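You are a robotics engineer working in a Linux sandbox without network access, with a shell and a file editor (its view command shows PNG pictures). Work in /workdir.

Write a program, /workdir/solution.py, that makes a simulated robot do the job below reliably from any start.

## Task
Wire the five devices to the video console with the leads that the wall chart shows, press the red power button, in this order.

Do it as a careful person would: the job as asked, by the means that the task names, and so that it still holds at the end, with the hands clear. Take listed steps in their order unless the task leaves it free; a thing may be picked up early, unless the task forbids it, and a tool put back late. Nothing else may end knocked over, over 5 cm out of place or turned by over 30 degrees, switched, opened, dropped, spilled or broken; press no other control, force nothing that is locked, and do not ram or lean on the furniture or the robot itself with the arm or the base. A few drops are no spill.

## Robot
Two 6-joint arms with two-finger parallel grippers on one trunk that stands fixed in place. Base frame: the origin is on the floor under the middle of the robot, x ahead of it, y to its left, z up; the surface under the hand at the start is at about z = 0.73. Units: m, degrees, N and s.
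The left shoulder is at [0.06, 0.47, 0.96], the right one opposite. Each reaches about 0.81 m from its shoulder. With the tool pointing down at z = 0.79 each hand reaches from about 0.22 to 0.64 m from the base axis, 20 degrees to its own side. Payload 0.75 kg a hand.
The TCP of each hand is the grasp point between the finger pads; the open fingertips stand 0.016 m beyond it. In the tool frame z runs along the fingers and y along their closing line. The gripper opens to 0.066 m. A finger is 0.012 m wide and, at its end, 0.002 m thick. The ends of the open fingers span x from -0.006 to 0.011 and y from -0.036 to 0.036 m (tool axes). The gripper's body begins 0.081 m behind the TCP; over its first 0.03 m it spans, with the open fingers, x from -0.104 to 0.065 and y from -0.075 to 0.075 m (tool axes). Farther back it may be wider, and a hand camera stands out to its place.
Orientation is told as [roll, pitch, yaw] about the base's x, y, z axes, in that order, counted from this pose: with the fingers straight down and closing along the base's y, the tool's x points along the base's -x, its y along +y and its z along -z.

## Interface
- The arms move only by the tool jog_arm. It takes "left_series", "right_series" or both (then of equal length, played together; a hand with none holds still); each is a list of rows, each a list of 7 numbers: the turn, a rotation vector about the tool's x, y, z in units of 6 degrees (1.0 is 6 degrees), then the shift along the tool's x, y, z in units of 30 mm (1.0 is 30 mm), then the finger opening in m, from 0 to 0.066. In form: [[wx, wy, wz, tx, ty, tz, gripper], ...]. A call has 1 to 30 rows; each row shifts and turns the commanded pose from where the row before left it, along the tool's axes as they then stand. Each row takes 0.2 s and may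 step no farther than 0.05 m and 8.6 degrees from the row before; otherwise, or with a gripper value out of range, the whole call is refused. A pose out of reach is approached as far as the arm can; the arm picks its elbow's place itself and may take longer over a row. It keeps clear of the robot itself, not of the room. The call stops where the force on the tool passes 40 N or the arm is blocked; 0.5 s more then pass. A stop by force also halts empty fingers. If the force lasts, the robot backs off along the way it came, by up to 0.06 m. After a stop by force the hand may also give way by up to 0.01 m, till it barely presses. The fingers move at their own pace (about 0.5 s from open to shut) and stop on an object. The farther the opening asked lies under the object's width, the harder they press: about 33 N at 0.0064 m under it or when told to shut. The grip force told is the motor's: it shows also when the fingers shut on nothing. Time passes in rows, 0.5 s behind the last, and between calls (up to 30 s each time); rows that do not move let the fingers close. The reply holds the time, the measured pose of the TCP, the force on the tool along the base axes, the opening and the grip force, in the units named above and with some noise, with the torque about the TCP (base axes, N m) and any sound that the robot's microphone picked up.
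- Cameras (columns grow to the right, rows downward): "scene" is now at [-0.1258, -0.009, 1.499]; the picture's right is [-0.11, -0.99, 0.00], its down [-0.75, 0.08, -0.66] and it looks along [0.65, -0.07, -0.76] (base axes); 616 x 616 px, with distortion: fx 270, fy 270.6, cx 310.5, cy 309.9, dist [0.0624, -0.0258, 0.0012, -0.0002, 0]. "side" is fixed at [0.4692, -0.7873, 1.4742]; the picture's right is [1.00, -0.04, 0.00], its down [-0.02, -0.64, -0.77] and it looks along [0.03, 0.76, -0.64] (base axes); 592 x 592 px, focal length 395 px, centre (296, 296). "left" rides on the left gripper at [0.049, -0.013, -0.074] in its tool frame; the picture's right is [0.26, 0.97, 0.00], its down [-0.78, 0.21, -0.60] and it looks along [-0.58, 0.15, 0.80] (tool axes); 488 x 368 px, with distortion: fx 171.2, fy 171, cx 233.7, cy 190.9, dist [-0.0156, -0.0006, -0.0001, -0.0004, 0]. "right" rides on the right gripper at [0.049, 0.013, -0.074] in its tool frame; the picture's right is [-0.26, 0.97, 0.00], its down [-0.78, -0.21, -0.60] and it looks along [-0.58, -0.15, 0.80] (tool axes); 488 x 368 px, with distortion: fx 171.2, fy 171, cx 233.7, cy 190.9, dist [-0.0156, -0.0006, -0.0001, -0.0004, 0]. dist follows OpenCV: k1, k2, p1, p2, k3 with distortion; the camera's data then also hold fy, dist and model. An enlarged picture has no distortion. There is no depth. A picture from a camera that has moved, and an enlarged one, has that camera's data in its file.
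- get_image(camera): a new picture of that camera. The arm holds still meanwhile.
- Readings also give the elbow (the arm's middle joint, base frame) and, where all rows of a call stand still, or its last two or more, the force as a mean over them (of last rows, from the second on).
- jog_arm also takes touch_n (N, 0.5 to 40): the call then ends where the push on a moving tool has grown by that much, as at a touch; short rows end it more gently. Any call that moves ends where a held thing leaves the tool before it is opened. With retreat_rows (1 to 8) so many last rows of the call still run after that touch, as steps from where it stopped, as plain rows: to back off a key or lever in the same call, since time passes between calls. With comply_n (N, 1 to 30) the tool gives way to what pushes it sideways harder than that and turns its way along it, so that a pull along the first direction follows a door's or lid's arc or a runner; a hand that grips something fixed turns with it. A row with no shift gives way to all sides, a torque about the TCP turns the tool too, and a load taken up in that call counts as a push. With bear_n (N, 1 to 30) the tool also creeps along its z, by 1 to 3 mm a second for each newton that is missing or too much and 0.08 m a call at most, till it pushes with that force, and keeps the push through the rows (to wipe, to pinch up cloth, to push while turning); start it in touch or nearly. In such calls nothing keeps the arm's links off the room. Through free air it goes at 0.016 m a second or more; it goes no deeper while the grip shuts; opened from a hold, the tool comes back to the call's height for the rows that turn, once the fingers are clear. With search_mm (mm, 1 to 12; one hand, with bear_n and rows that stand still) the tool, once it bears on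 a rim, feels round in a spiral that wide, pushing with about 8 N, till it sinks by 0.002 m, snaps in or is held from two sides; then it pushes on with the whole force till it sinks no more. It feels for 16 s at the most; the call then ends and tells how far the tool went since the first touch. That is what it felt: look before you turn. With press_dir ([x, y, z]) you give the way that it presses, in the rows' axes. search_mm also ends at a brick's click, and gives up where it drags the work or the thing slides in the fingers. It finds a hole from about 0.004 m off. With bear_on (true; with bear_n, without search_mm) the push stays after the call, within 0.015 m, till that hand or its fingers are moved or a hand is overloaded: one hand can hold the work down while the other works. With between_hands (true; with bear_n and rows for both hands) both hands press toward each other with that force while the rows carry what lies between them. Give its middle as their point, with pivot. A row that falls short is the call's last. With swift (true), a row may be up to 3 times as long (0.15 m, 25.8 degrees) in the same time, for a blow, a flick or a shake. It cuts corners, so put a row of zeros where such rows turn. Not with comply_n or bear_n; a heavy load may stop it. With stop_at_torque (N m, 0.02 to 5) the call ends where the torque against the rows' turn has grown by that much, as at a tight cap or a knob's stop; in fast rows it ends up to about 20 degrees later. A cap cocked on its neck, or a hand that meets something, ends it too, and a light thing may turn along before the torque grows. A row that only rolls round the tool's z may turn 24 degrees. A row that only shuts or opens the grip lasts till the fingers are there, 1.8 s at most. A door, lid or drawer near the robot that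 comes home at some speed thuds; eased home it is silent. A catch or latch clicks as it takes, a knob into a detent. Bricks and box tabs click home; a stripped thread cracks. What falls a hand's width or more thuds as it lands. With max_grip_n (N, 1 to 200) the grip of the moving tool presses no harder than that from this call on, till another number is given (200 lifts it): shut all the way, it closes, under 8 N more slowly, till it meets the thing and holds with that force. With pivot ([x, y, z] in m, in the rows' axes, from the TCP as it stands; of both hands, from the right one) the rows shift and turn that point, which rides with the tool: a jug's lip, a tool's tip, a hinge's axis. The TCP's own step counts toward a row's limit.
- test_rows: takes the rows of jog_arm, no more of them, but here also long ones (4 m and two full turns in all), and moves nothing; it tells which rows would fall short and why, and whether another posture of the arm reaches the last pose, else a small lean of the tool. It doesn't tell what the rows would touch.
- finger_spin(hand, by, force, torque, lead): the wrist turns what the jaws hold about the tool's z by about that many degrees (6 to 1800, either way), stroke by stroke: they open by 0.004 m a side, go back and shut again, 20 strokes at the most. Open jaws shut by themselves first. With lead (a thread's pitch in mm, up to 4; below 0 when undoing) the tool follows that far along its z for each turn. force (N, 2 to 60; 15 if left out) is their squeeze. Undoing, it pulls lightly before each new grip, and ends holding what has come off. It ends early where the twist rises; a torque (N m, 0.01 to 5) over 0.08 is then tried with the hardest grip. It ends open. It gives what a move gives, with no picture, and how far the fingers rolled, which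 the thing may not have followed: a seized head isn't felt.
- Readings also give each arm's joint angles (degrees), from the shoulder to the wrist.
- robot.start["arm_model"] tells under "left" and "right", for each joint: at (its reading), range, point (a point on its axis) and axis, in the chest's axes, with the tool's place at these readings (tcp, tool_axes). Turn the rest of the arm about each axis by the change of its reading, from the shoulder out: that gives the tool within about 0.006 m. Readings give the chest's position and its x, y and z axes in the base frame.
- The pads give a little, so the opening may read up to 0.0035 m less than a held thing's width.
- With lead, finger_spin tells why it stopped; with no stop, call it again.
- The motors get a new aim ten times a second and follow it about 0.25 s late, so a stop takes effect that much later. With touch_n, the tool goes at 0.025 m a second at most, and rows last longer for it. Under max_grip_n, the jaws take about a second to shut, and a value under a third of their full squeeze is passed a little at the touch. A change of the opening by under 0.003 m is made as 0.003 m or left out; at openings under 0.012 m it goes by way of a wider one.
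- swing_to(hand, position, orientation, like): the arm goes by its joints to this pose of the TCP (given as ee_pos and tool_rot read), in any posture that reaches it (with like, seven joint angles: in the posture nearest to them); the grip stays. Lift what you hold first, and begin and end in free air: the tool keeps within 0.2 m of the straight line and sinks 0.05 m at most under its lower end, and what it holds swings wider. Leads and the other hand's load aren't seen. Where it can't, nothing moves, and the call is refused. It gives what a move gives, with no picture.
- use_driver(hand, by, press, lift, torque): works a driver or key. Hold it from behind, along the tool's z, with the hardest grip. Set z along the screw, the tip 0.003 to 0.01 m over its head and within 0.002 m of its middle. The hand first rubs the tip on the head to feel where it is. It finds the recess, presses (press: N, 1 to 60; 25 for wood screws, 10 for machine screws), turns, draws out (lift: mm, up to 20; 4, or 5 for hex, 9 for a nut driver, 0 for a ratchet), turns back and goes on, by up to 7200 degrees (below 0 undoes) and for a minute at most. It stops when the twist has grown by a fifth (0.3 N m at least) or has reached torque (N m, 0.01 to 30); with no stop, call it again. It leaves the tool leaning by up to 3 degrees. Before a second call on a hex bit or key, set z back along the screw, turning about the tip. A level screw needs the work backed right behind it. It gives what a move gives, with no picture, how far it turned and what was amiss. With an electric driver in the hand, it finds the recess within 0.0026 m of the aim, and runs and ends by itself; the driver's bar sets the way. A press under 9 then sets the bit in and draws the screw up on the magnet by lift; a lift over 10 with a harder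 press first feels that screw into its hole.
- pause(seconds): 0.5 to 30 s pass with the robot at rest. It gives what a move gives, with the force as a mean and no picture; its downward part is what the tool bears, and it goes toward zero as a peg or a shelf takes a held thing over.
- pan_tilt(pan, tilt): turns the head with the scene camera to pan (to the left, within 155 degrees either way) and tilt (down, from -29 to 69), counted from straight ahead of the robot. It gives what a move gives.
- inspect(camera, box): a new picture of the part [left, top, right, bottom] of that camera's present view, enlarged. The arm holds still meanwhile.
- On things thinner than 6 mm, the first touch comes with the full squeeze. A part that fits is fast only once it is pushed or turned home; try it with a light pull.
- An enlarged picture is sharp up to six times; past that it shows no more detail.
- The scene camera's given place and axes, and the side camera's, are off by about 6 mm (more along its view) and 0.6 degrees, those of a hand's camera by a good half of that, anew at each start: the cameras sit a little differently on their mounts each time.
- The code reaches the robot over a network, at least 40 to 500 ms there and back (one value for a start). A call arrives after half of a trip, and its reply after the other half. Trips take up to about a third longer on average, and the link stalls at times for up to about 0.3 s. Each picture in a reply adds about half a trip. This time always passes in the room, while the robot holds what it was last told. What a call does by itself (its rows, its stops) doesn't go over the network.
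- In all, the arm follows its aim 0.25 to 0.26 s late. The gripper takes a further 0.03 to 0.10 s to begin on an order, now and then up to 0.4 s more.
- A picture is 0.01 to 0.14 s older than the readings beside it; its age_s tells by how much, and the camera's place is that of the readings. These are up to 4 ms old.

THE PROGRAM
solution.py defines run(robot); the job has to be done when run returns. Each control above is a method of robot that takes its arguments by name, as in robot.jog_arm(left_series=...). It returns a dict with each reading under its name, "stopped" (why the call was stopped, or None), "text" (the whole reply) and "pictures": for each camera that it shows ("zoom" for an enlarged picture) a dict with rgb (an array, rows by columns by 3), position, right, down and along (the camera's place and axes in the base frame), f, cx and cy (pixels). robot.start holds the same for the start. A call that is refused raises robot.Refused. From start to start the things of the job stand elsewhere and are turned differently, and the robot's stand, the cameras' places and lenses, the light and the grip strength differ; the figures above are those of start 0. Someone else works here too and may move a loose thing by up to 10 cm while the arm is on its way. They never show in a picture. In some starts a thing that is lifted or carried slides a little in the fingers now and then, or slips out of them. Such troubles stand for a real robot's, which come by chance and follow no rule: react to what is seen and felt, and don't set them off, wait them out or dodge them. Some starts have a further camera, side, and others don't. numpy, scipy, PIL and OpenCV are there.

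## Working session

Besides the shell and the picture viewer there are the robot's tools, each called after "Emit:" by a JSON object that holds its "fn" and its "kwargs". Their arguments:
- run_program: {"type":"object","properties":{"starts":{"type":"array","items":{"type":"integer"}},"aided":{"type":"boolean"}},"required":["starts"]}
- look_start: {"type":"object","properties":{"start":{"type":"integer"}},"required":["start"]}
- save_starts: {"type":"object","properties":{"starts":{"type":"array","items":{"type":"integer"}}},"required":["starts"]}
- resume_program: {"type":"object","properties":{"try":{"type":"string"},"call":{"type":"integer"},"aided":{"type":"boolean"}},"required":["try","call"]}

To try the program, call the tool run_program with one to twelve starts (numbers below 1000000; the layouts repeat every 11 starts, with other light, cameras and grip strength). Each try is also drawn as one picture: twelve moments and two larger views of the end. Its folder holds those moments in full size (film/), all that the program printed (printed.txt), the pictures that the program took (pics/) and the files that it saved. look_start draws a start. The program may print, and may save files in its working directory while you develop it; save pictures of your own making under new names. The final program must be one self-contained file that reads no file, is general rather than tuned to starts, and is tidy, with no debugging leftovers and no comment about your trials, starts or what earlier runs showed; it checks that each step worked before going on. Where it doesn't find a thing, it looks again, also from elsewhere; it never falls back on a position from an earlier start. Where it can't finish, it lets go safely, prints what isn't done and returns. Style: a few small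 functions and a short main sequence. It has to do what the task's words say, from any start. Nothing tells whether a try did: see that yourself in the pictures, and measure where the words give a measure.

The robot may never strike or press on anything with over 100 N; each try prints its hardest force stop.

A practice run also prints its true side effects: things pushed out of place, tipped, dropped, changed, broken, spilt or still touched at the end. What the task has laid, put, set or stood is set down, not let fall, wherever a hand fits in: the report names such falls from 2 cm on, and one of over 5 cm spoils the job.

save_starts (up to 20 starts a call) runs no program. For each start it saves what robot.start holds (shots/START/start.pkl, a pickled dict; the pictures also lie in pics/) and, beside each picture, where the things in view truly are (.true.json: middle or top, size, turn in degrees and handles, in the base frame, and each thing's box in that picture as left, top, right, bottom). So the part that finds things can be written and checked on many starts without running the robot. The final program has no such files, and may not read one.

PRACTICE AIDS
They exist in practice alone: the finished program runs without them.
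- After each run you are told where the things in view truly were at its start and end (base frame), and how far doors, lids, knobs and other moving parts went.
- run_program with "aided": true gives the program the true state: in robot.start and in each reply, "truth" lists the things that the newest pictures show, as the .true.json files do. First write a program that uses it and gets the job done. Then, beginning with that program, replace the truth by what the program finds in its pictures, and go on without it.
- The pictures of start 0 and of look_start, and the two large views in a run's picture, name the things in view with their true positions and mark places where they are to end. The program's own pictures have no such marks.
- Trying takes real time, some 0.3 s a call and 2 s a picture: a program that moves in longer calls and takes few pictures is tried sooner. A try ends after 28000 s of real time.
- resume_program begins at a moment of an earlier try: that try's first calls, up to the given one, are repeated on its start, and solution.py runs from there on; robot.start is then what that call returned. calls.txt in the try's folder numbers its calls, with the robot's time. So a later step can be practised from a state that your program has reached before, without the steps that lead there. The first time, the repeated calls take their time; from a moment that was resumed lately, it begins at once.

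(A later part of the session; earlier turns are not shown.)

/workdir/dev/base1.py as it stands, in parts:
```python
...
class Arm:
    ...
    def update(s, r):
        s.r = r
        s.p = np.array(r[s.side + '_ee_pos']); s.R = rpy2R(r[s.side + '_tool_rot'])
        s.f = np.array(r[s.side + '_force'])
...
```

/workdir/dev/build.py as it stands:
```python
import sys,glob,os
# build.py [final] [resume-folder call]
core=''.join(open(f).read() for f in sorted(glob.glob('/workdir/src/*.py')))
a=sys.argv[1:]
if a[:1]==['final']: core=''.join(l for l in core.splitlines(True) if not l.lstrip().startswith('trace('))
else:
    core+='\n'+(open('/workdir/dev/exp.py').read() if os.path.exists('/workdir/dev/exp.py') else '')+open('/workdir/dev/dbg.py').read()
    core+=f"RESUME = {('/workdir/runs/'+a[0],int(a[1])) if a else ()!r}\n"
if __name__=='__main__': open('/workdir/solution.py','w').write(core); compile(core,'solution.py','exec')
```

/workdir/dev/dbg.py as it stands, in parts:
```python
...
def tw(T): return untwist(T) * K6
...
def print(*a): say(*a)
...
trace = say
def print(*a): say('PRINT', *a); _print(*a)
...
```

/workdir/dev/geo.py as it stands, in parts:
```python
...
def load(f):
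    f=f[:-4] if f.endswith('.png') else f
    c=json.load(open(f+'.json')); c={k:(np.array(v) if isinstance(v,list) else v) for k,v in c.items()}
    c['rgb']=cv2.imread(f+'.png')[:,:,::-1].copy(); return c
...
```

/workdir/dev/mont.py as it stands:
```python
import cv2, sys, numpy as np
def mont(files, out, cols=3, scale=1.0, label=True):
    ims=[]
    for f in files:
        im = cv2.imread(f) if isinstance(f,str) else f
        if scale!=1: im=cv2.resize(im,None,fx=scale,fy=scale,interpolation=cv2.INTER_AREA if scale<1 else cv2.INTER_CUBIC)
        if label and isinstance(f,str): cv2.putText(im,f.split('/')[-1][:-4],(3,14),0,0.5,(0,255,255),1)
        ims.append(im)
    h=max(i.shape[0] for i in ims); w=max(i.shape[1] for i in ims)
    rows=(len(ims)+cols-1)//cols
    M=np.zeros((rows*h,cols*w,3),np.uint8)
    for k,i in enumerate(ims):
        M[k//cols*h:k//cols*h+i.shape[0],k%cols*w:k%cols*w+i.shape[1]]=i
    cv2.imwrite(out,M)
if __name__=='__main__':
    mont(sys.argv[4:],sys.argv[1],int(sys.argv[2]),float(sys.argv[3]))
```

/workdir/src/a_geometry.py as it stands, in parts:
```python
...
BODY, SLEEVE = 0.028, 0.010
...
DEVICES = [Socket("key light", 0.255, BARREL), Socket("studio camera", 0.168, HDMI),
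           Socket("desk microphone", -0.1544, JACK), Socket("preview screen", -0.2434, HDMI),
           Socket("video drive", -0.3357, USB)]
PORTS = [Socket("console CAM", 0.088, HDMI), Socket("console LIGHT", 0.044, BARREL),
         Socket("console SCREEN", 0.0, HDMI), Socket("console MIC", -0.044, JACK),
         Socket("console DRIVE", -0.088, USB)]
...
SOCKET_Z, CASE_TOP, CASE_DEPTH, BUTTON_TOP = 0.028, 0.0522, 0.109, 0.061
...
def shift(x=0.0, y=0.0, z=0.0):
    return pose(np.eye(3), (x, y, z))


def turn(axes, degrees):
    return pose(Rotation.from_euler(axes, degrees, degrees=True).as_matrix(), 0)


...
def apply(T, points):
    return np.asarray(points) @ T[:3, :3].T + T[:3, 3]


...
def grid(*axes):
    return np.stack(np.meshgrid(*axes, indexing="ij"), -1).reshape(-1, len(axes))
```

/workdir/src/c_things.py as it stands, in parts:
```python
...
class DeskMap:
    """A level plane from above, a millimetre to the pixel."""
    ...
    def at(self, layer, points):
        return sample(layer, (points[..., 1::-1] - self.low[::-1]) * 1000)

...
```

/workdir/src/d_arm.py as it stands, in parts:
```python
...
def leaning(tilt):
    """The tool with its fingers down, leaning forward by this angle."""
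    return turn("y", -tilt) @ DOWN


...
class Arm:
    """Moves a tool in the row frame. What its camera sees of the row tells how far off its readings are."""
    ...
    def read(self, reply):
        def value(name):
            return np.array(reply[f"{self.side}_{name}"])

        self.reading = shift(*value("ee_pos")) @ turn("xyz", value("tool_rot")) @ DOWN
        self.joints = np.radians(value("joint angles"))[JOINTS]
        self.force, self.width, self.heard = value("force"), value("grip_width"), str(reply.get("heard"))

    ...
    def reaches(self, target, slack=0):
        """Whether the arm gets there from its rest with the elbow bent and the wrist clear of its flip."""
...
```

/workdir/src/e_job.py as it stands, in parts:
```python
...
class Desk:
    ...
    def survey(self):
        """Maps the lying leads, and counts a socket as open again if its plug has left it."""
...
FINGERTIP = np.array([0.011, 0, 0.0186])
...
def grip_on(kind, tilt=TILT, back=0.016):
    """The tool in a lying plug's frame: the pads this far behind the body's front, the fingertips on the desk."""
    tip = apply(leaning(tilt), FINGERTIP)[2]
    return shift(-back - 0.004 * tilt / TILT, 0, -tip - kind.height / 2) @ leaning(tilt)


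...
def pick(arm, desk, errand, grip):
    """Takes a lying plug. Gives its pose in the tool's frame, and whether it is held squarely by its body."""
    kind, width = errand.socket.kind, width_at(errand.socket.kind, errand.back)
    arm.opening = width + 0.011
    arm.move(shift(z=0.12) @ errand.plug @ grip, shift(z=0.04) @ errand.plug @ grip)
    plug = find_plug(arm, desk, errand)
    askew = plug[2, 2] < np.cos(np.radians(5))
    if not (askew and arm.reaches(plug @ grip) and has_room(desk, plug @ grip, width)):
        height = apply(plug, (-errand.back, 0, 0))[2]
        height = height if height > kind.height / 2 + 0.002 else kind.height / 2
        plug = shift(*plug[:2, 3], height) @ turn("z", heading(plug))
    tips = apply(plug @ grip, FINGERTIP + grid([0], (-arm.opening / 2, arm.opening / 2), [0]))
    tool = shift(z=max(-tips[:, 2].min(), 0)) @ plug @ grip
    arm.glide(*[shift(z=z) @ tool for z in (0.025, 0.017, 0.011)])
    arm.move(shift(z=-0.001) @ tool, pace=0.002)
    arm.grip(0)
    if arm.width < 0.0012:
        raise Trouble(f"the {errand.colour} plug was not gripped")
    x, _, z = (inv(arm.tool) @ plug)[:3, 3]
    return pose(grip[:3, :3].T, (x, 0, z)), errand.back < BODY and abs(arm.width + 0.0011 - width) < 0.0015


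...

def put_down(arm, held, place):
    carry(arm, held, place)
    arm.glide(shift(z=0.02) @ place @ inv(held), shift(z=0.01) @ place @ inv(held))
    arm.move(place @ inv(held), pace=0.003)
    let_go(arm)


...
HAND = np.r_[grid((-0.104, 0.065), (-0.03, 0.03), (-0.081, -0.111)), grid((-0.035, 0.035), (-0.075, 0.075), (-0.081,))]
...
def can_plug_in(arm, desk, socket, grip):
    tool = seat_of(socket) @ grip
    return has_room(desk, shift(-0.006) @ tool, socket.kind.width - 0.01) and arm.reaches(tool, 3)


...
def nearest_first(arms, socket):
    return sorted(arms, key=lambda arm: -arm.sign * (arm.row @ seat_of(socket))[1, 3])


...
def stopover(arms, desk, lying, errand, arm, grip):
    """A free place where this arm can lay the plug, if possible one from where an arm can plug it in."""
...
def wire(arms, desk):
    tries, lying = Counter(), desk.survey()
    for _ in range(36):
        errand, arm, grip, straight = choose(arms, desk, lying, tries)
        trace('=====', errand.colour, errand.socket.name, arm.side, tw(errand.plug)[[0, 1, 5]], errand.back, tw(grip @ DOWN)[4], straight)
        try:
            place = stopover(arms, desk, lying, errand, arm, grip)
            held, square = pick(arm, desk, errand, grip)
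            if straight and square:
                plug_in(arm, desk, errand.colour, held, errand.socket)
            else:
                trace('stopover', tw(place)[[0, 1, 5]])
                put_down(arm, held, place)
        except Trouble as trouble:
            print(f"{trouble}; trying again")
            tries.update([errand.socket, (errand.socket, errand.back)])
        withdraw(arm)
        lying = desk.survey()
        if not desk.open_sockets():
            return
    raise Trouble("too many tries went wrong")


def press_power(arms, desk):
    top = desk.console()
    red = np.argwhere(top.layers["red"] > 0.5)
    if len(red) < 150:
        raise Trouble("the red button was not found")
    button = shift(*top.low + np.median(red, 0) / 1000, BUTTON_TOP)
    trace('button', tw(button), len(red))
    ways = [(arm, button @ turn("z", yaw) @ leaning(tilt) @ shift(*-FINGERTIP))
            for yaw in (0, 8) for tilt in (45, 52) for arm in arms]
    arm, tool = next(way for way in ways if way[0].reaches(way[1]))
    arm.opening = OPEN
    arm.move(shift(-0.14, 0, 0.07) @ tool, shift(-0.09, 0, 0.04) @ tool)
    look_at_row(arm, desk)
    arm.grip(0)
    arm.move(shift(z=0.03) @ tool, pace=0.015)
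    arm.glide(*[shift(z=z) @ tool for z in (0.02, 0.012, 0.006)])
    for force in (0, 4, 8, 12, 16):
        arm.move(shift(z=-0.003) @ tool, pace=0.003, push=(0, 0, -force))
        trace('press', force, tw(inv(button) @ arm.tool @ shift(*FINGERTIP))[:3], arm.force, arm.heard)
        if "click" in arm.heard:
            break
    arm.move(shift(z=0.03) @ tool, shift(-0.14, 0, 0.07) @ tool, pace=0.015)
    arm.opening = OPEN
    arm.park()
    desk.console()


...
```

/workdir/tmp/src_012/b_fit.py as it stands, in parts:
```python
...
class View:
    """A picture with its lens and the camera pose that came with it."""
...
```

```bash
cd /workdir && python3 - <<'E'
p='/workdir/src/e_job.py'; s=open(p).read()
s=s.replace('''            place = stopover(arms, desk, lying, errand, arm, grip)
            held, square''','''            held, square''').replace('''                trace('stopover', tw(place)[[0, 1, 5]])
                put_down(arm, held, place)
        except Trouble as trouble:
            print(f"{trouble}; trying again")
            tries.update([errand.socket, (errand.socket, errand.back)])
''','''                put_down(arm, held, stopover(arms, desk, lying, errand, arm, grip))
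        except Trouble as trouble:
            print(f"{trouble}; trying again")
            tries.update([errand.socket, (errand.socket, errand.back)])
''').replace('''def put_down(arm, held, place):
''','''def put_down(arm, held, place):
    trace('stopover', tw(place)[[0, 1, 5]])
''').replace('''errand.back < BODY and abs(arm.width + 0.0011 - width) < 0.0015''','''BACKS[errand.back] < 1 and 0 < width - arm.width < 0.0032''')
open(p,'w').write(s)
E
cat > dev/t7.py <<'E'
import sys; sys.path.insert(0,'dev'); sys.argv=['x','final']
import build,pickle,time; exec(build.core)
np.set_printoptions(precision=1,suppress=True,linewidth=200,floatmode='fixed',sign=' ')
t=pickle.load(open('runs/011_start0/tape.pkl','rb'))
class R: start=t['start']
arms=[Arm(R,s) for s in('left','right')]
class D: filled={}
for yc in(.007,.057,-.043):
    for a in arms: a.row=shift(.527,yc,.73)
    out=[]
    for s in DEVICES+PORTS:
        D.filled={o:1 for o in DEVICES+PORTS if o!=s}
        out.append(''.join(''.join(str(int(can_plug_in(a,D,s,grip_on(s.kind,tl,b)))) for tl,b in((30,.016),(26,.013),(20,.016),(40,.022)))+'/' for a in nearest_first(arms,s)[:1]))
    print(yc,out)
    b=shift(.066,-.07,.061)
    for a in arms: print(a.side,[[int(a.reaches(b@turn('z',yaw*-a.sign)@leaning(tl)@shift(*-FINGERTIP))) for tl in(30,38,45,52)] for yaw in(0,8,16,25)])
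for yaw,tl in((0,45),(8,45),(16,45),(16,52),(25,52),(0,38)):
    P=apply(b@turn('z',yaw)@leaning(tl)@shift(*-FINGERTIP),HAND)*1e3; print(yaw,tl,P[P[:,1]<-120].tolist().__repr__()[:0],P[P[:,1]<-115].round().astype(int).tolist(),P[:,2].min().round())
S=pickle.load(open('tmp/scenefits.pkl','rb'))
for s in range(11):
    d=pickle.load(open(f'runs/007_start{s}/survey.pkl','rb')); T,g=S[s]; v=View(d['all']['pictures']['zoom'],g)
    top=DeskMap([v],T,(.02,-.11),(.1,.11),BUTTON_TOP-.003); red=np.argwhere(top.layers['red']>.5)
    views=[View(d[k]['pictures']['zoom'],g) for k in('left','right')]; seated=DeskMap(views,T,(-.04,-.46),(0,.39),SOCKET_Z+.005); body=grid(np.linspace(-.024,-.006,10),(-.003,.003))
    print(s,len(red),(top.low+np.median(red,0)/1e3)*1e3,[round(float(seated.at(seated.layers['white'],body+(0,y)).mean()),2) for y in(-.088,-.3357)])
E
python3 dev/t7.py
```

```text
0.007 ['1101/', '1101/', '1101/', '1101/', '1101/', '1101/', '1101/', '1101/', '1101/', '1101/']
left [[0, 0, 0, 0], [0, 0, 0, 0], [0, 0, 0, 0], [0, 0, 0, 0]]
right [[1, 1, 1, 1], [1, 1, 1, 1], [1, 1, 1, 1], [1, 1, 1, 1]]
0.057 ['1101/', '1101/', '1101/', '1101/', '1101/', '1101/', '1101/', '1101/', '1101/', '1101/']
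left [[0, 0, 0, 0], [0, 0, 0, 1], [0, 0, 1, 1], [0, 1, 1, 1]]
right [[0, 0, 1, 1], [0, 1, 1, 1], [0, 1, 1, 1], [0, 1, 1, 1]]
-0.043 ['1101/', '1101/', '1101/', '1101/', '1100/', '1101/', '1101/', '1101/', '1101/', '1101/']
left [[0, 0, 0, 0], [0, 0, 0, 0], [0, 0, 0, 0], [0, 0, 0, 0]]
right [[1, 1, 1, 1], [1, 1, 1, 1], [1, 1, 1, 1], [1, 1, 1, 1]]
0 45  [[28, -145, 164], [-21, -145, 114]] 93.0
8 45  [[-58, -118, 114], [39, -150, 164], [-10, -156, 114]] 93.0
16 45  [[-30, -129, 93], [-51, -135, 114], [50, -153, 164], [3, -166, 114]] 93.0
16 52  [[-33, -130, 80], [-56, -136, 98], [38, -156, 159], [-3, -168, 103]] 80.0
25 52  [[-23, -144, 80], [-44, -154, 98], [52, -159, 159], [13, -177, 103]] 80.0
0 38  [[41, -145, 168], [-14, -145, 125]] 106.0
0 444 [ 65.0 -70.0] [0.16, 0.16]
1 482 [ 65.0 -70.0] [0.19, 0.21]
2 437 [ 65.0 -70.0] [0.04, 0.05]
3 475 [ 65.0 -70.0] [0.12, 0.17]
4 442 [ 65.0 -70.0] [0.12, 0.16]
5 434 [ 65.0 -70.0] [0.17, 0.08]
6 441 [ 65.0 -70.0] [0.09, 0.15]
7 472 [ 65.0 -70.0] [0.11, 0.06]
8 453 [ 65.0 -70.0] [0.15, 0.3]
9 453 [ 65.0 -70.0] [0.17, 0.2]
10 430 [ 65.0 -70.0] [0.14, 0.19]
```

```bash
cd /workdir && sed -i 's/for yaw in (0, 8) for tilt in (45, 52) for arm in arms/for yaw in (0, 8) for tilt in (52, 45) for arm in arms/' src/e_job.py && python3 dev/build.py && cat > dev/sm.py <<'E'
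# compact summary of runs: sm.py 013 [start ...]
import sys,glob,re,os
def summary(f):
    print('##',f.split('/')[-1]); out=None; lines=[]
    for l in open(f+'/log.txt'):
        m=re.match(r'\[(\d+)\] *(.*)',l)
        if not m:
            if l.strip() and ('Error' in l or 'Trouble' in l): lines.append('   '+l.strip()[:150])
            continue
        n,t=m.groups(); nums=lambda s:[float(x) for x in re.findall(r'-?\d+\.?\d*',s)]
        if t.startswith('plans'): way=re.findall(r'([\d.]+)\)',t)[:1]; least=t.split()[1]
        if t.startswith('====='):
            w=t.split(); v=nums(t[t.index('['):]); side=re.search(r'(left|right) \[',t).group(1)[0]
            lines.append(f"{n:>3} {w[1][0]}{'c' if w[2]=='console' else 'd'} {side} ({v[0]:.0f},{v[1]:.0f},{v[2]:.0f}) b{v[3]*1e3:.0f} t{-v[4]:.0f}"+('' if w[-1]=='True' else ' relay')+(f' way{way[0]}' if way and float(way[0])>0.02 else '')+('' if least=='0.65' else ' least'+least))
        elif not lines: continue
        elif t.startswith('plug'):
            v=nums(t); lines[-1]+=f" s{v[6]:.2f}"[0:2]+f"{v[6]*100:.0f}"+(f"[{' '.join(f'{x:.0f}' for x in v[:6])}]" if max(map(abs,v[:3]))>3.5 or max(map(abs,v[3:6]))>6 else '')
        elif t.startswith('shut'): lines[-1]+=f" w{nums(t)[0]:.1f}"
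        elif t.startswith('near'): lines[-1]+=' |'; last=None
        elif t.startswith('push'): v=nums(t); lines[-1]=re.sub(r'\|[^| ]*$','',lines[-1])+f"|{v[0]:.0f}N:{v[1]:.0f}"
        elif t.startswith('HEARD'): lines[-1]+=' '+(re.findall(r'snap|click|thud|crack',t) or [t[:50]])[0].upper()
        elif t.startswith('stopover'): lines[-1]+=' ->'+str([int(x) for x in nums(t)]).replace(' ','')
        elif t.startswith(('STOP','PRINT')): lines[-1]+=' !'+t.replace('; trying again','')[5:75].strip()
        elif t.startswith('locate') and 'False' in t: lines[-1]+=' noloc'
        elif t.startswith('button'): lines.append(f'{n} button')
        elif t.startswith('press'): v=nums(t); lines[-1]+=f" {v[0]:.0f}N:{v[3]:.1f}"
    return lines
if __name__=='__main__':
    short='-s' in sys.argv; a=[x for x in sys.argv[1:] if x!='-s']
    for f in sorted(glob.glob(f'/workdir/runs/{a[0]}_start*'),key=lambda f:int(f.split('start')[-1])):
        if len(a)>1 and f.split('start')[-1] not in a[1:]: continue
        L=summary(f)
        for l in L:
            if not short or re.search(r'!|way|least|\|.*\||\[.*\].*w\d|noloc|Error|Trouble|THUD',l) or 'button' not in l and 'SNAP' not in l and 'relay' not in l: print(l)
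        print('   errands',sum(bool(re.match(r' *\d+ [rygbw][cd] ',l)) for l in L),'snaps',sum(l.count('SNAP') for l in L),'pressed' if any('button' in l for l in L) else 'NO BUTTON')
E
cat > dev/mp.py <<'E'
# maps of a run: mp.py run [scale] [from] [to]
import sys,glob; sys.path.insert(0,'/workdir/dev')
from mont import mont
a=sys.argv; lo,hi=(int(a[3]),int(a[4])) if len(a)>4 else (0,9999)
F=sorted((f for f in glob.glob(f'/workdir/runs/{a[1]}/map*.jpg') if lo<=int(f.split('map')[-1][:-4])<=hi),key=lambda f:int(f.split('map')[-1][:-4])); s=float(a[2]) if len(a)>2 else .5
mont(F,'/workdir/tmp/a.png',max(1,int(1800/(850*s))),s)
E
```

```text
(no output)
```

Emit:
{"fn": "run_program", "kwargs": {"starts": [0,2,7], "aided": true}}

```text
start 0: the program ran to its end; ended at 713 s after 396 calls; force stops 0; side effects: none; picture: runs/013_start0/film.png
truly, at the start (base frame, m): yellow lead middle [0.317, -0.094, 0.732]; yellow plug middle [0.415, -0.008, 0.736], turned -64.0 degrees; yellow plug middle [0.446, -0.073, 0.736], turned -64.0 degrees; red lead middle [0.35, 0.24, 0.732]; red plug middle [0.462, 0.307, 0.735], turned -75.0 degrees; red plug middle [0.48, 0.237, 0.735], turned -75.0 degrees; green lead middle [0.345, 0.039, 0.732]; green plug middle [0.437, 0.134, 0.736], turned -59.0 degrees; green plug middle [0.473, 0.072, 0.736], turned -59.0 degrees; blue lead middle [0.295, -0.353, 0.732]; blue plug middle [0.398, -0.274, 0.735], turned -68.0 degrees; blue plug middle [0.424, -0.34, 0.735], turned -68.0 degrees; white lead middle [0.289, -0.223, 0.732]; white plug middle [0.382, -0.133, 0.735], turned -62.0 degrees; white plug middle [0.416, -0.196, 0.735], turned -62.0 degrees; red power button middle [0.591, -0.063, 0.789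], slid to -0.0 (shut 0.0, open 0.003)
truly, at the end (base frame, m): yellow lead middle [0.395, 0.153, 0.746]; yellow plug middle [0.51, 0.262, 0.758], turned -89.0 degrees; yellow plug middle [0.511, 0.051, 0.758], turned -89.0 degrees; red lead middle [0.387, 0.131, 0.742]; red plug middle [0.51, 0.175, 0.758], turned -90.0 degrees; red plug middle [0.51, 0.095, 0.758], turned -90.0 degrees; green lead middle [0.385, -0.095, 0.742]; green plug middle [0.508, -0.037, 0.757], turned -89.0 degrees; green plug middle [0.513, -0.148, 0.758], turned -90.0 degrees; blue lead middle [0.403, -0.119, 0.749]; blue plug middle [0.51, -0.237, 0.758], turned 90.0 degrees; blue plug middle [0.51, 0.007, 0.758], turned -90.0 degrees; white lead middle [0.397, -0.215, 0.741]; white plug middle [0.506, -0.085, 0.756], turned -79.0 degrees; white plug middle [0.51, -0.33, 0.758], turned -91.0 degrees; red power button middle [0.591, -0.063, 0.789], slid to -0.0 (shut 0.0, open 0.003)
truly, parts that move: red power button slides from 0 (shut) to 3 (open) mm: -0 at the start, -0 to -0 on the way, -0 at the end
the green plug was not gripped; trying again
the right arm was stopped in row 7 (right hand): the held thing left the tool; the commanded pose is now the measured one; trying again
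Traceback (most recent call last):
  File "solution.py", line 1064, in run
    try: _run(TAPE)
         ~~~~^^^^^^
  File "solution.py", line 997, in run
    wire(arms, desk)
    ~~~~^^^^^^^^^^^^
  File "solution.py", line 944, in wire
    errand, arm, grip, straight = choose(arms, desk, lying, tries)
                                  ~~~~~~^^^^^^^^^^^^^^^^^^^^^^^^^^
  File "solution.py", line 936, in choose
    raise Trouble("no loose plug was found within reach")
<run_path>.Trouble: no loose plug was found within reach

start 2: the program ran to its end; ended at 1357 s after 746 calls; force stops 1, the hardest at 40 N; side effects: none; picture: runs/013_start2/film.png
truly, at the start (base frame, m): yellow lead middle [0.331, -0.034, 0.733]; yellow plug middle [0.453, 0.004, 0.736], turned -92.0 degrees; yellow plug middle [0.459, -0.069, 0.736], turned -92.0 degrees; red lead middle [0.344, 0.085, 0.732]; red plug middle [0.431, 0.177, 0.735], turned -62.0 degrees; red plug middle [0.473, 0.119, 0.735], turned -58.0 degrees; green lead middle [0.294, 0.031, 0.734]; green plug middle [0.374, 0.117, 0.736], turned -63.0 degrees; green plug middle [0.426, 0.085, 0.739], turned -56.0 degrees; blue lead middle [0.27, -0.341, 0.732]; blue plug middle [0.352, -0.239, 0.735], turned -55.0 degrees; blue plug middle [0.393, -0.298, 0.735], turned -55.0 degrees; white lead middle [0.327, -0.098, 0.733]; white plug middle [0.432, -0.029, 0.735], turned -78.0 degrees; white plug middle [0.463, -0.103, 0.735], turned -80.0 degrees; red power button middle [0.591, -0.063, 0.789], slid to -0.0 (shut 0.0, open 0.003)
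truly, at the end (base frame, m): yellow lead middle [0.425, 0.106, 0.746]; yellow plug middle [0.511, 0.262, 0.758], turned -89.0 degrees; yellow plug middle [0.511, 0.051, 0.758], turned -90.0 degrees; red lead middle [0.387, 0.137, 0.741]; red plug middle [0.51, 0.175, 0.758], turned -90.0 degrees; red plug middle [0.51, 0.095, 0.758], turned -90.0 degrees; green lead middle [0.428, -0.027, 0.745]; green plug middle [0.513, -0.037, 0.758], turned -90.0 degrees; green plug middle [0.513, -0.148, 0.758], turned -91.0 degrees; blue lead middle [0.4, -0.107, 0.742]; blue plug middle [0.509, 0.005, 0.757], turned -83.0 degrees; blue plug middle [0.51, -0.237, 0.758], turned -90.0 degrees; white lead middle [0.389, -0.171, 0.746]; white plug middle [0.425, 0.017, 0.74], turned -46.0 degrees; white plug middle [0.508, -0.326, 0.758], turned -101.0 degrees; red power button middle [0.591, -0.063, 0.789], slid to -0.0 (shut 0.0, open 0.003)
truly, parts that move: red power button slides from 0 (shut) to 3 (open) mm: -0 at the start, -0 to -0 on the way, -0 at the end
the blue plug did not go into the preview screen socket; trying again
the white plug is no longer where it lay; trying again
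the right arm was stopped in row 9 (right hand): the force on the tool passed its limit at 40 N (the readings are from after the stop); the commanded pose is now the measured one; trying again
the white plug is no longer where it lay; trying again
the white plug is no longer where it lay; trying again
the white plug is no longer where it lay; trying again
the white plug is no longer where it lay; trying again
the white plug is no longer where it lay; trying again
the white plug is no longer where it lay; trying again
the white plug is no longer where it lay; trying again
the white plug is no longer where it lay; trying again
the white plug is no longer where it lay; trying again
the white plug is no longer where it lay; trying again
the white plug is no longer where it lay; trying again
the white plug is no longer where it lay; trying again
the white plug is no longer where it lay; trying again
the white plug is no longer where it lay; trying again
the white plug is no longer where it lay; trying again
Traceback (most recent call last):
  File "solution.py", line 1064, in run
    try: _run(TAPE)
         ~~~~^^^^^^
  File "solution.py", line 997, in run
    wire(arms, desk)
    ~~~~^^^^^^^^^^^^
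  File "solution.py", line 959, in wire
    raise Trouble("too many tries went wrong")
<run_path>.Trouble: too many tries went wrong

start 7: the program ran to its end; ended at 1163 s after 660 calls; force stops 3, the hardest at 40 N; side effects: none; picture: runs/013_start7/film.png
truly, at the start (base frame, m): yellow lead middle [0.336, -0.038, 0.733]; yellow plug middle [0.449, 0.023, 0.736], turned -78.0 degrees; yellow plug middle [0.464, -0.047, 0.736], turned -78.0 degrees; red lead middle [0.295, 0.329, 0.732]; red plug middle [0.425, 0.326, 0.735], turned -107.0 degrees; red plug middle [0.404, 0.257, 0.735], turned -107.0 degrees; green lead middle [0.336, 0.093, 0.732]; green plug middle [0.435, 0.181, 0.736], turned -64.0 degrees; green plug middle [0.467, 0.116, 0.736], turned -64.0 degrees; blue lead middle [0.279, -0.316, 0.732]; blue plug middle [0.366, -0.22, 0.735], turned -58.0 degrees; blue plug middle [0.404, -0.281, 0.735], turned -58.0 degrees; white lead middle [0.279, -0.151, 0.732]; white plug middle [0.376, -0.063, 0.735], turned -64.0 degrees; white plug middle [0.408, -0.128, 0.735], turned -64.0 degrees; red power button middle [0.591, -0.013, 0.789], slid to -0.0 (shut 0.0, open 0.003)
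truly, at the end (base frame, m): yellow lead middle [0.419, 0.161, 0.746]; yellow plug middle [0.511, 0.312, 0.759], turned -88.0 degrees; yellow plug middle [0.511, 0.101, 0.758], turned -90.0 degrees; red lead middle [0.407, 0.137, 0.745]; red plug middle [0.51, 0.225, 0.758], turned -89.0 degrees; red plug middle [0.51, 0.145, 0.758], turned -90.0 degrees; green lead middle [0.401, -0.02, 0.749]; green plug middle [0.511, 0.013, 0.758], turned -91.0 degrees; green plug middle [0.51, -0.098, 0.758], turned -90.0 degrees; blue lead middle [0.403, -0.045, 0.754]; blue plug middle [0.509, 0.058, 0.758], turned -93.0 degrees; blue plug middle [0.51, -0.187, 0.758], turned -90.0 degrees; white lead middle [0.399, -0.15, 0.744]; white plug middle [0.51, -0.031, 0.758], turned -90.0 degrees; white plug middle [0.51, -0.279, 0.757], turned -94.0 degrees; red power button middle [0.591, -0.013, 0.789], slid to -0.0 (shut 0.0, open 0.003)
truly, parts that move: red power button slides from 0 (shut) to 3 (open) mm: -0 at the start, -0 to 3 on the way, -0 at the end
the white plug did not go into the console DRIVE socket; trying again
the left arm was stopped in row 14 (left hand): the force on the tool passed its limit at 40 N (the readings are from after the stop); the commanded pose is now the measured one; trying again
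the right arm was stopped in row 13 (right hand): the force on the tool passed its limit at 40 N (the readings are from after the stop); the commanded pose is now the measured one; trying again
```

```bash
cd /workdir && python3 dev/sm.py 013 | cut -c1-260; python3 dev/mp.py 013_start0 .52
```

```text
## 013_start0
 22 wc r (-126,-132,26) b16 t30 s98[-7 1 3 0 -0 2] w14.7 s66 |15N:6 SNAP|20N:10
 50 gd r (-40,71,30) b16 t30 s98 w10.6 s77 |15N:12 SNAP|20N:17
 78 gc r (-82,131,50) b16 t30 s100 w0.0 !the green plug was not gripped
 93 rc l (-29,234,15) b16 t30 s100 w18.9 s94 |15N:3 s97 |15N:3 s98 |15N:5 SNAP|20N:10
145 rd l (-50,306,31) b16 t30 s100 w18.9 s90 |15N:6 SNAP|20N:10
173 yd l (-95,-9,25) b16 t30 s90 w10.2 s72 |20N:7 SNAP|25N:11
202 wd r (-113,-148,-73) b16 t30 s96 w15.0 s71 |15N:5 SNAP|20N:9
230 yc l (-30,-86,-56) b16 t30 s98 w10.6 s80 |25N:7 !stopped in row 6 (left hand): the arm was blocked; the commanded pose|30N:7 s79 |15N:6 SNAP|20N:11
273 gc r (-104,71,52) b19 t30 s87 w10.2 s63 |25N:12 !stopped in row 5 (right hand): the arm was blocked; the commanded pose|30N:12 !stopped in row 7 (right hand): the held thing left the tool; the comma !the right arm was stopped in row 7 (right hand): the hel
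304 bd r (-86,-342,20) b22 t17 relay way0.1 s100 w19.2 ->[-130,-330,0]
322 bd r (-127,-327,16) b16 t17 relay way0.12 s100 w18.9 ->[-70,-234,12]
340 bc r (-66,-233,15) b22 t30 way0.1 s99 w18.9 s82 |15N:6 SNAP|20N:10
368 bd r (-90,-271,-42) b16 t30 way0.09 s100 w18.9 s95 |15N:5 SNAP|20N:9
   raise Trouble("no loose plug was found within reach")
   <run_path>.Trouble: no loose plug was found within reach
   errands 13 snaps 9 NO BUTTON
## 013_start2
 22 rd l (-81,177,28) b16 t30 s88 w19.0 s93 |15N:3 s93 |15N:3 s93 |15N:3 s91 |15N:6 SNAP|20N:9
 86 wc r (-75,-33,10) b16 t30 s96[-9 -1 4 1 1 3] w14.9 s64 |15N:0 s63 |15N:4 SNAP|20N:9
126 rc l (-38,119,30) b16 t30 s99 w19.2 s79 |20N:6 SNAP|25N:11
155 gd r (-86,83,31) b16 t30 s99[-4 1 1 -0 -1 2] w10.3 s75 |15N:11 SNAP|20N:16
183 gc r (-119,137,44) b16 t30 s100[-5 2 1 0 0 1] w10.8 s84 |15N:12 SNAP|20N:17
211 yd r (-40,-8,28) b16 t30 relay s87 w10.8 ->[-85,54,24]
229 yd l (-80,54,36) b16 t30 s99 w10.8 s79 |15N:7 SNAP|20N:11
257 wd r (-19,-134,-30) b16 t30 s96 w14.9 s66 |15N:1 s68 |10N:4 SNAP|15N:8
296 bd r (-118,-299,31) b16 t17 relay way0.15 s86 w19.0 ->[-70,-270,-12]
314 bc r (-155,-237,15) b37 t30 way0.03 s78 w6.0 ->[-160,-30,24]
332 bc l (-155,-26,31) b22 t30 way0.11 s88 w18.7 s64 |15N:5 SNAP|20N:10
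360 bd r (-76,-271,-30) b37 t30 way0.03 s100 w5.5 ->[-85,-222,-24]
378 bd r (-81,-225,-28) b16 t30 way0.08 s98 w19.0 s82 |15N:3 s80 |15N:3 s79 |15N:2 s79 |15N:-1 s78 |15N:-1 s78 |15N:2 !the blue plug did not go into the preview screen socket
467 bd r (-61,-253,-28) b22 t30 way0.07 s100 w18.7 s76 |15N:3 s75 |15N:4 SNAP|20N:9
507 yc l (-39,-110,-33) b37 t30 way0.27 s81 w2.2 ->[-70,42,-24] HEARD HEARD: POP
525 yc r (-38,-109,-31) b16 t30 relay s93 w10.6 ->[-100,54,0]
543 wc r (-66,38,36) b16 t30 s42[-4 1 -0 -0 0 -5] !the white plug is no longer where it lay
550 yc l (-94,59,6) b16 t30 s53 w10.8 s74[-3 -0 1 -0 16 -1] |15N:7 SNAP|20N:12
578 wc r (-73,37,50) b13 t30 s90[-8 2 2 8 22 -10] w14.9 !stopped in row 9 (right hand): the force on the tool passed its limit HEARD HEARD: POP !the right arm was stopped in row 9 (right hand): the force on the too
594 yc l (-20,23,10) b37 t30 s95[-6 -0 -0 -0 22 -4] w6.0 ->[-70,42,-24]
612 yc l (-67,59,0) b16 t30 s99[-4 -1 1 0 9 -2] w10.3 s77 |20N:7 SNAP|25N:11
641 wc r (-87,22,55) b9 t30 way0.24 s21 !the white plug is no longer where it lay
648 wc r (-87,22,55) b13 t30 way0.28 s22 !the white plug is no longer where it lay
655 wc r (-87,22,55) b16 t30 way0.32 s18 !the white plug is no longer where it lay
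662 wc r (-87,22,55) b9 t30 way0.24 s20 !the white plug is no longer where it lay
669 wc r (-87,22,55) b13 t30 way0.27 s43[-4 2 3 14 -7 -5] !the white plug is no longer where it lay
676 wc r (-87,22,55) b16 t30 way0.32 s22 !the white plug is no longer where it lay
683 wc r (-87,22,55) b9 t30 way0.24 s19 !the white plug is no longer where it lay
690 wc r (-87,22,55) b13 t30 way0.28 s42[-4 2 3 14 -5 -5] !the white plug is no longer where it lay
697 wc r (-87,22,55) b19 t30 way0.44 s17 !the white plug is no longer where it lay
704 wc r (-87,22,55) b16 t30 way0.33 s19 !the white plug is no longer where it lay
711 wc r (-87,22,55) b9 t30 way0.24 s44[-4 2 2 13 -3 -5] !the white plug is no longer where it lay
718 wc r (-87,22,55) b13 t30 way0.27 s20 !the white plug is no longer where it lay
725 wc r (-87,22,55) b19 t30 way0.43 s36[-2 3 0 17 2 -0] !the white plug is no longer where it lay
732 wc r (-87,22,55) b22 t30 way0.47 s23 !the white plug is no longer where it lay
739 wc r (-87,22,55) b16 t30 way0.32 s20 !the white plug is no longer where it lay
   raise Trouble("too many tries went wrong")
   <run_path>.Trouble: too many tries went wrong
   errands 36 snaps 11 NO BUTTON
## 013_start7
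 22 gd l (-45,65,25) b16 t30 relay s84 w10.6 ->[-85,-78,-12]
 40 rc l (-106,196,-15) b16 t30 s100 w19.0 s98 |15N:2 s95 |15N:5 SNAP|20N:10
 80 rd l (-82,274,30) b16 t30 s80 w19.2 s92 |15N:2 s91 |15N:6 SNAP|20N:11
120 gd r (-86,-76,-12) b16 t30 s100 w10.9 s79 |15N:1 s80 |15N:10 SNAP|20N:15
160 gc l (-83,129,50) b16 t30 s89 w10.6 s74 |25N:10 !stopped in row 5 (left hand): the arm was blocked; the commanded pose|30N:9 s68 |20N:11 SNAP|25N:16
204 wd r (-102,-178,25) b16 t30 s97[-4 1 2 0 0 1] w15.2 s55 |10N:4 SNAP|15N:8
231 yc r (-45,-101,10) b16 t30 relay s97 w10.6 ->[-85,-90,-12]
249 yc l (-81,-87,4) b16 t30 s99 w10.9 s80 |15N:7 SNAP|20N:12
277 wc r (-135,-108,46) b37 t30 s69[-4 2 1 0 0 2] w6.1 ->[-85,-174,24]
295 wc r (-81,-173,25) b16 t30 s99[-4 1 2 0 0 2] w15.2 s61 |15N:3 s56 |15N:3 s56 |15N:2 s59 |15N:-1 s54 |15N:-1 s56 |15N:3 !the white plug did not go into the console DRIVE socket
384 wc r (-62,-83,23) b13 t30 s91[-4 1 1 0 1 1] w15.0 s63 |15N:4 SNAP|20N:8
412 bc r (-145,-270,30) b22 t17 relay way0.1 s74 !stopped in row 1 (right hand): the force on the tool passed its limit w19.0 ->[-115,-78,24]
430 bd r (-99,-343,-36) b16 t30 way0.05 s79 w19.4 s93 |15N:3 s93 |15N:4 SNAP|20N:9
470 bc r (-110,-75,28) b22 t30 relay way0.1 s99 w19.0 ->[-115,-54,24]
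488 bc l (-110,-51,28) b22 t30 way0.11 s99 w19.0 s85 |15N:3 s83 |20N:6 SNAP|25N:10
529 yd l (-56,-41,-33) b19 t30 way0.43 least0.45 s58[-7 -1 1 -0 -0 -4] w10.9 !stopped in row 14 (left hand): the force on the tool passed its limit HEARD HEARD: POP !the left arm was stopped in row 14 (left hand): the force on the tool
545 bd r (-24,-163,-10) b16 t30 way0.34 s85 w19.0 !stopped in row 13 (right hand): the force on the tool passed its limit !the right arm was stopped in row 13 (right hand): the force on the to
561 yd l (-69,49,8) b50 t30 s82 w2.9 ->[-85,246,24]
579 yd l (-65,270,54) b16 t30 s96[-1 1 -3 0 20 -6] w10.9 s85 |15N:7 SNAP|20N:11
607 bd r (-70,-213,-22) b22 t30 way0.05 s79 w19.0 s74 |15N:3 s76 |15N:4 SNAP|20N:9
648 button w0.0 0N:5.4 CLICK 4N:-4.2
   errands 20 snaps 11 pressed
```

View /workdir/tmp/a.png

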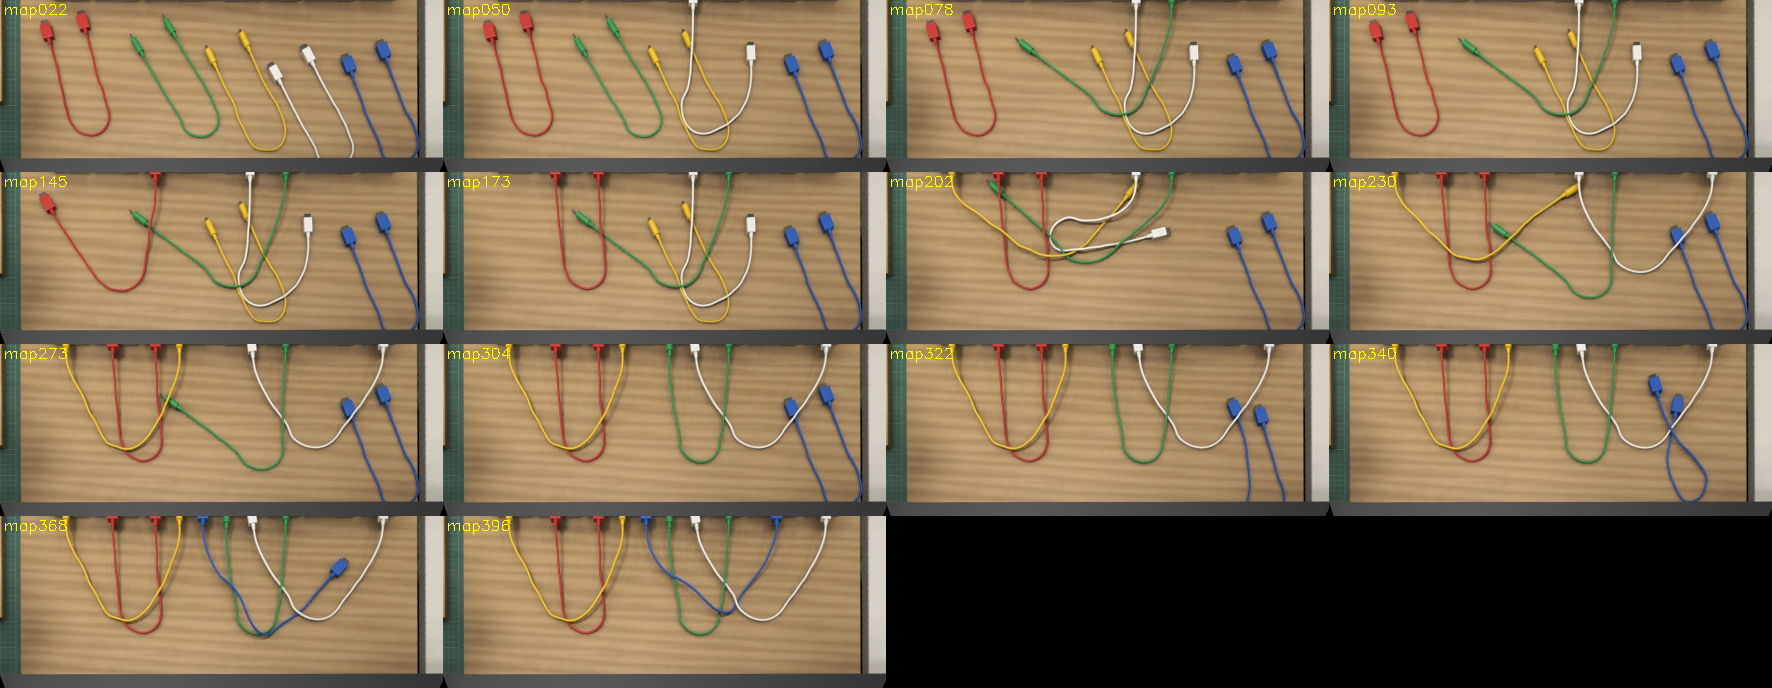

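```bash
cd /workdir && python3 dev/mp.py 013_start2 .52 0 650; cp tmp/a.png tmp/b.png; python3 dev/mp.py 013_start7 .52
```

```text
(no output)
```

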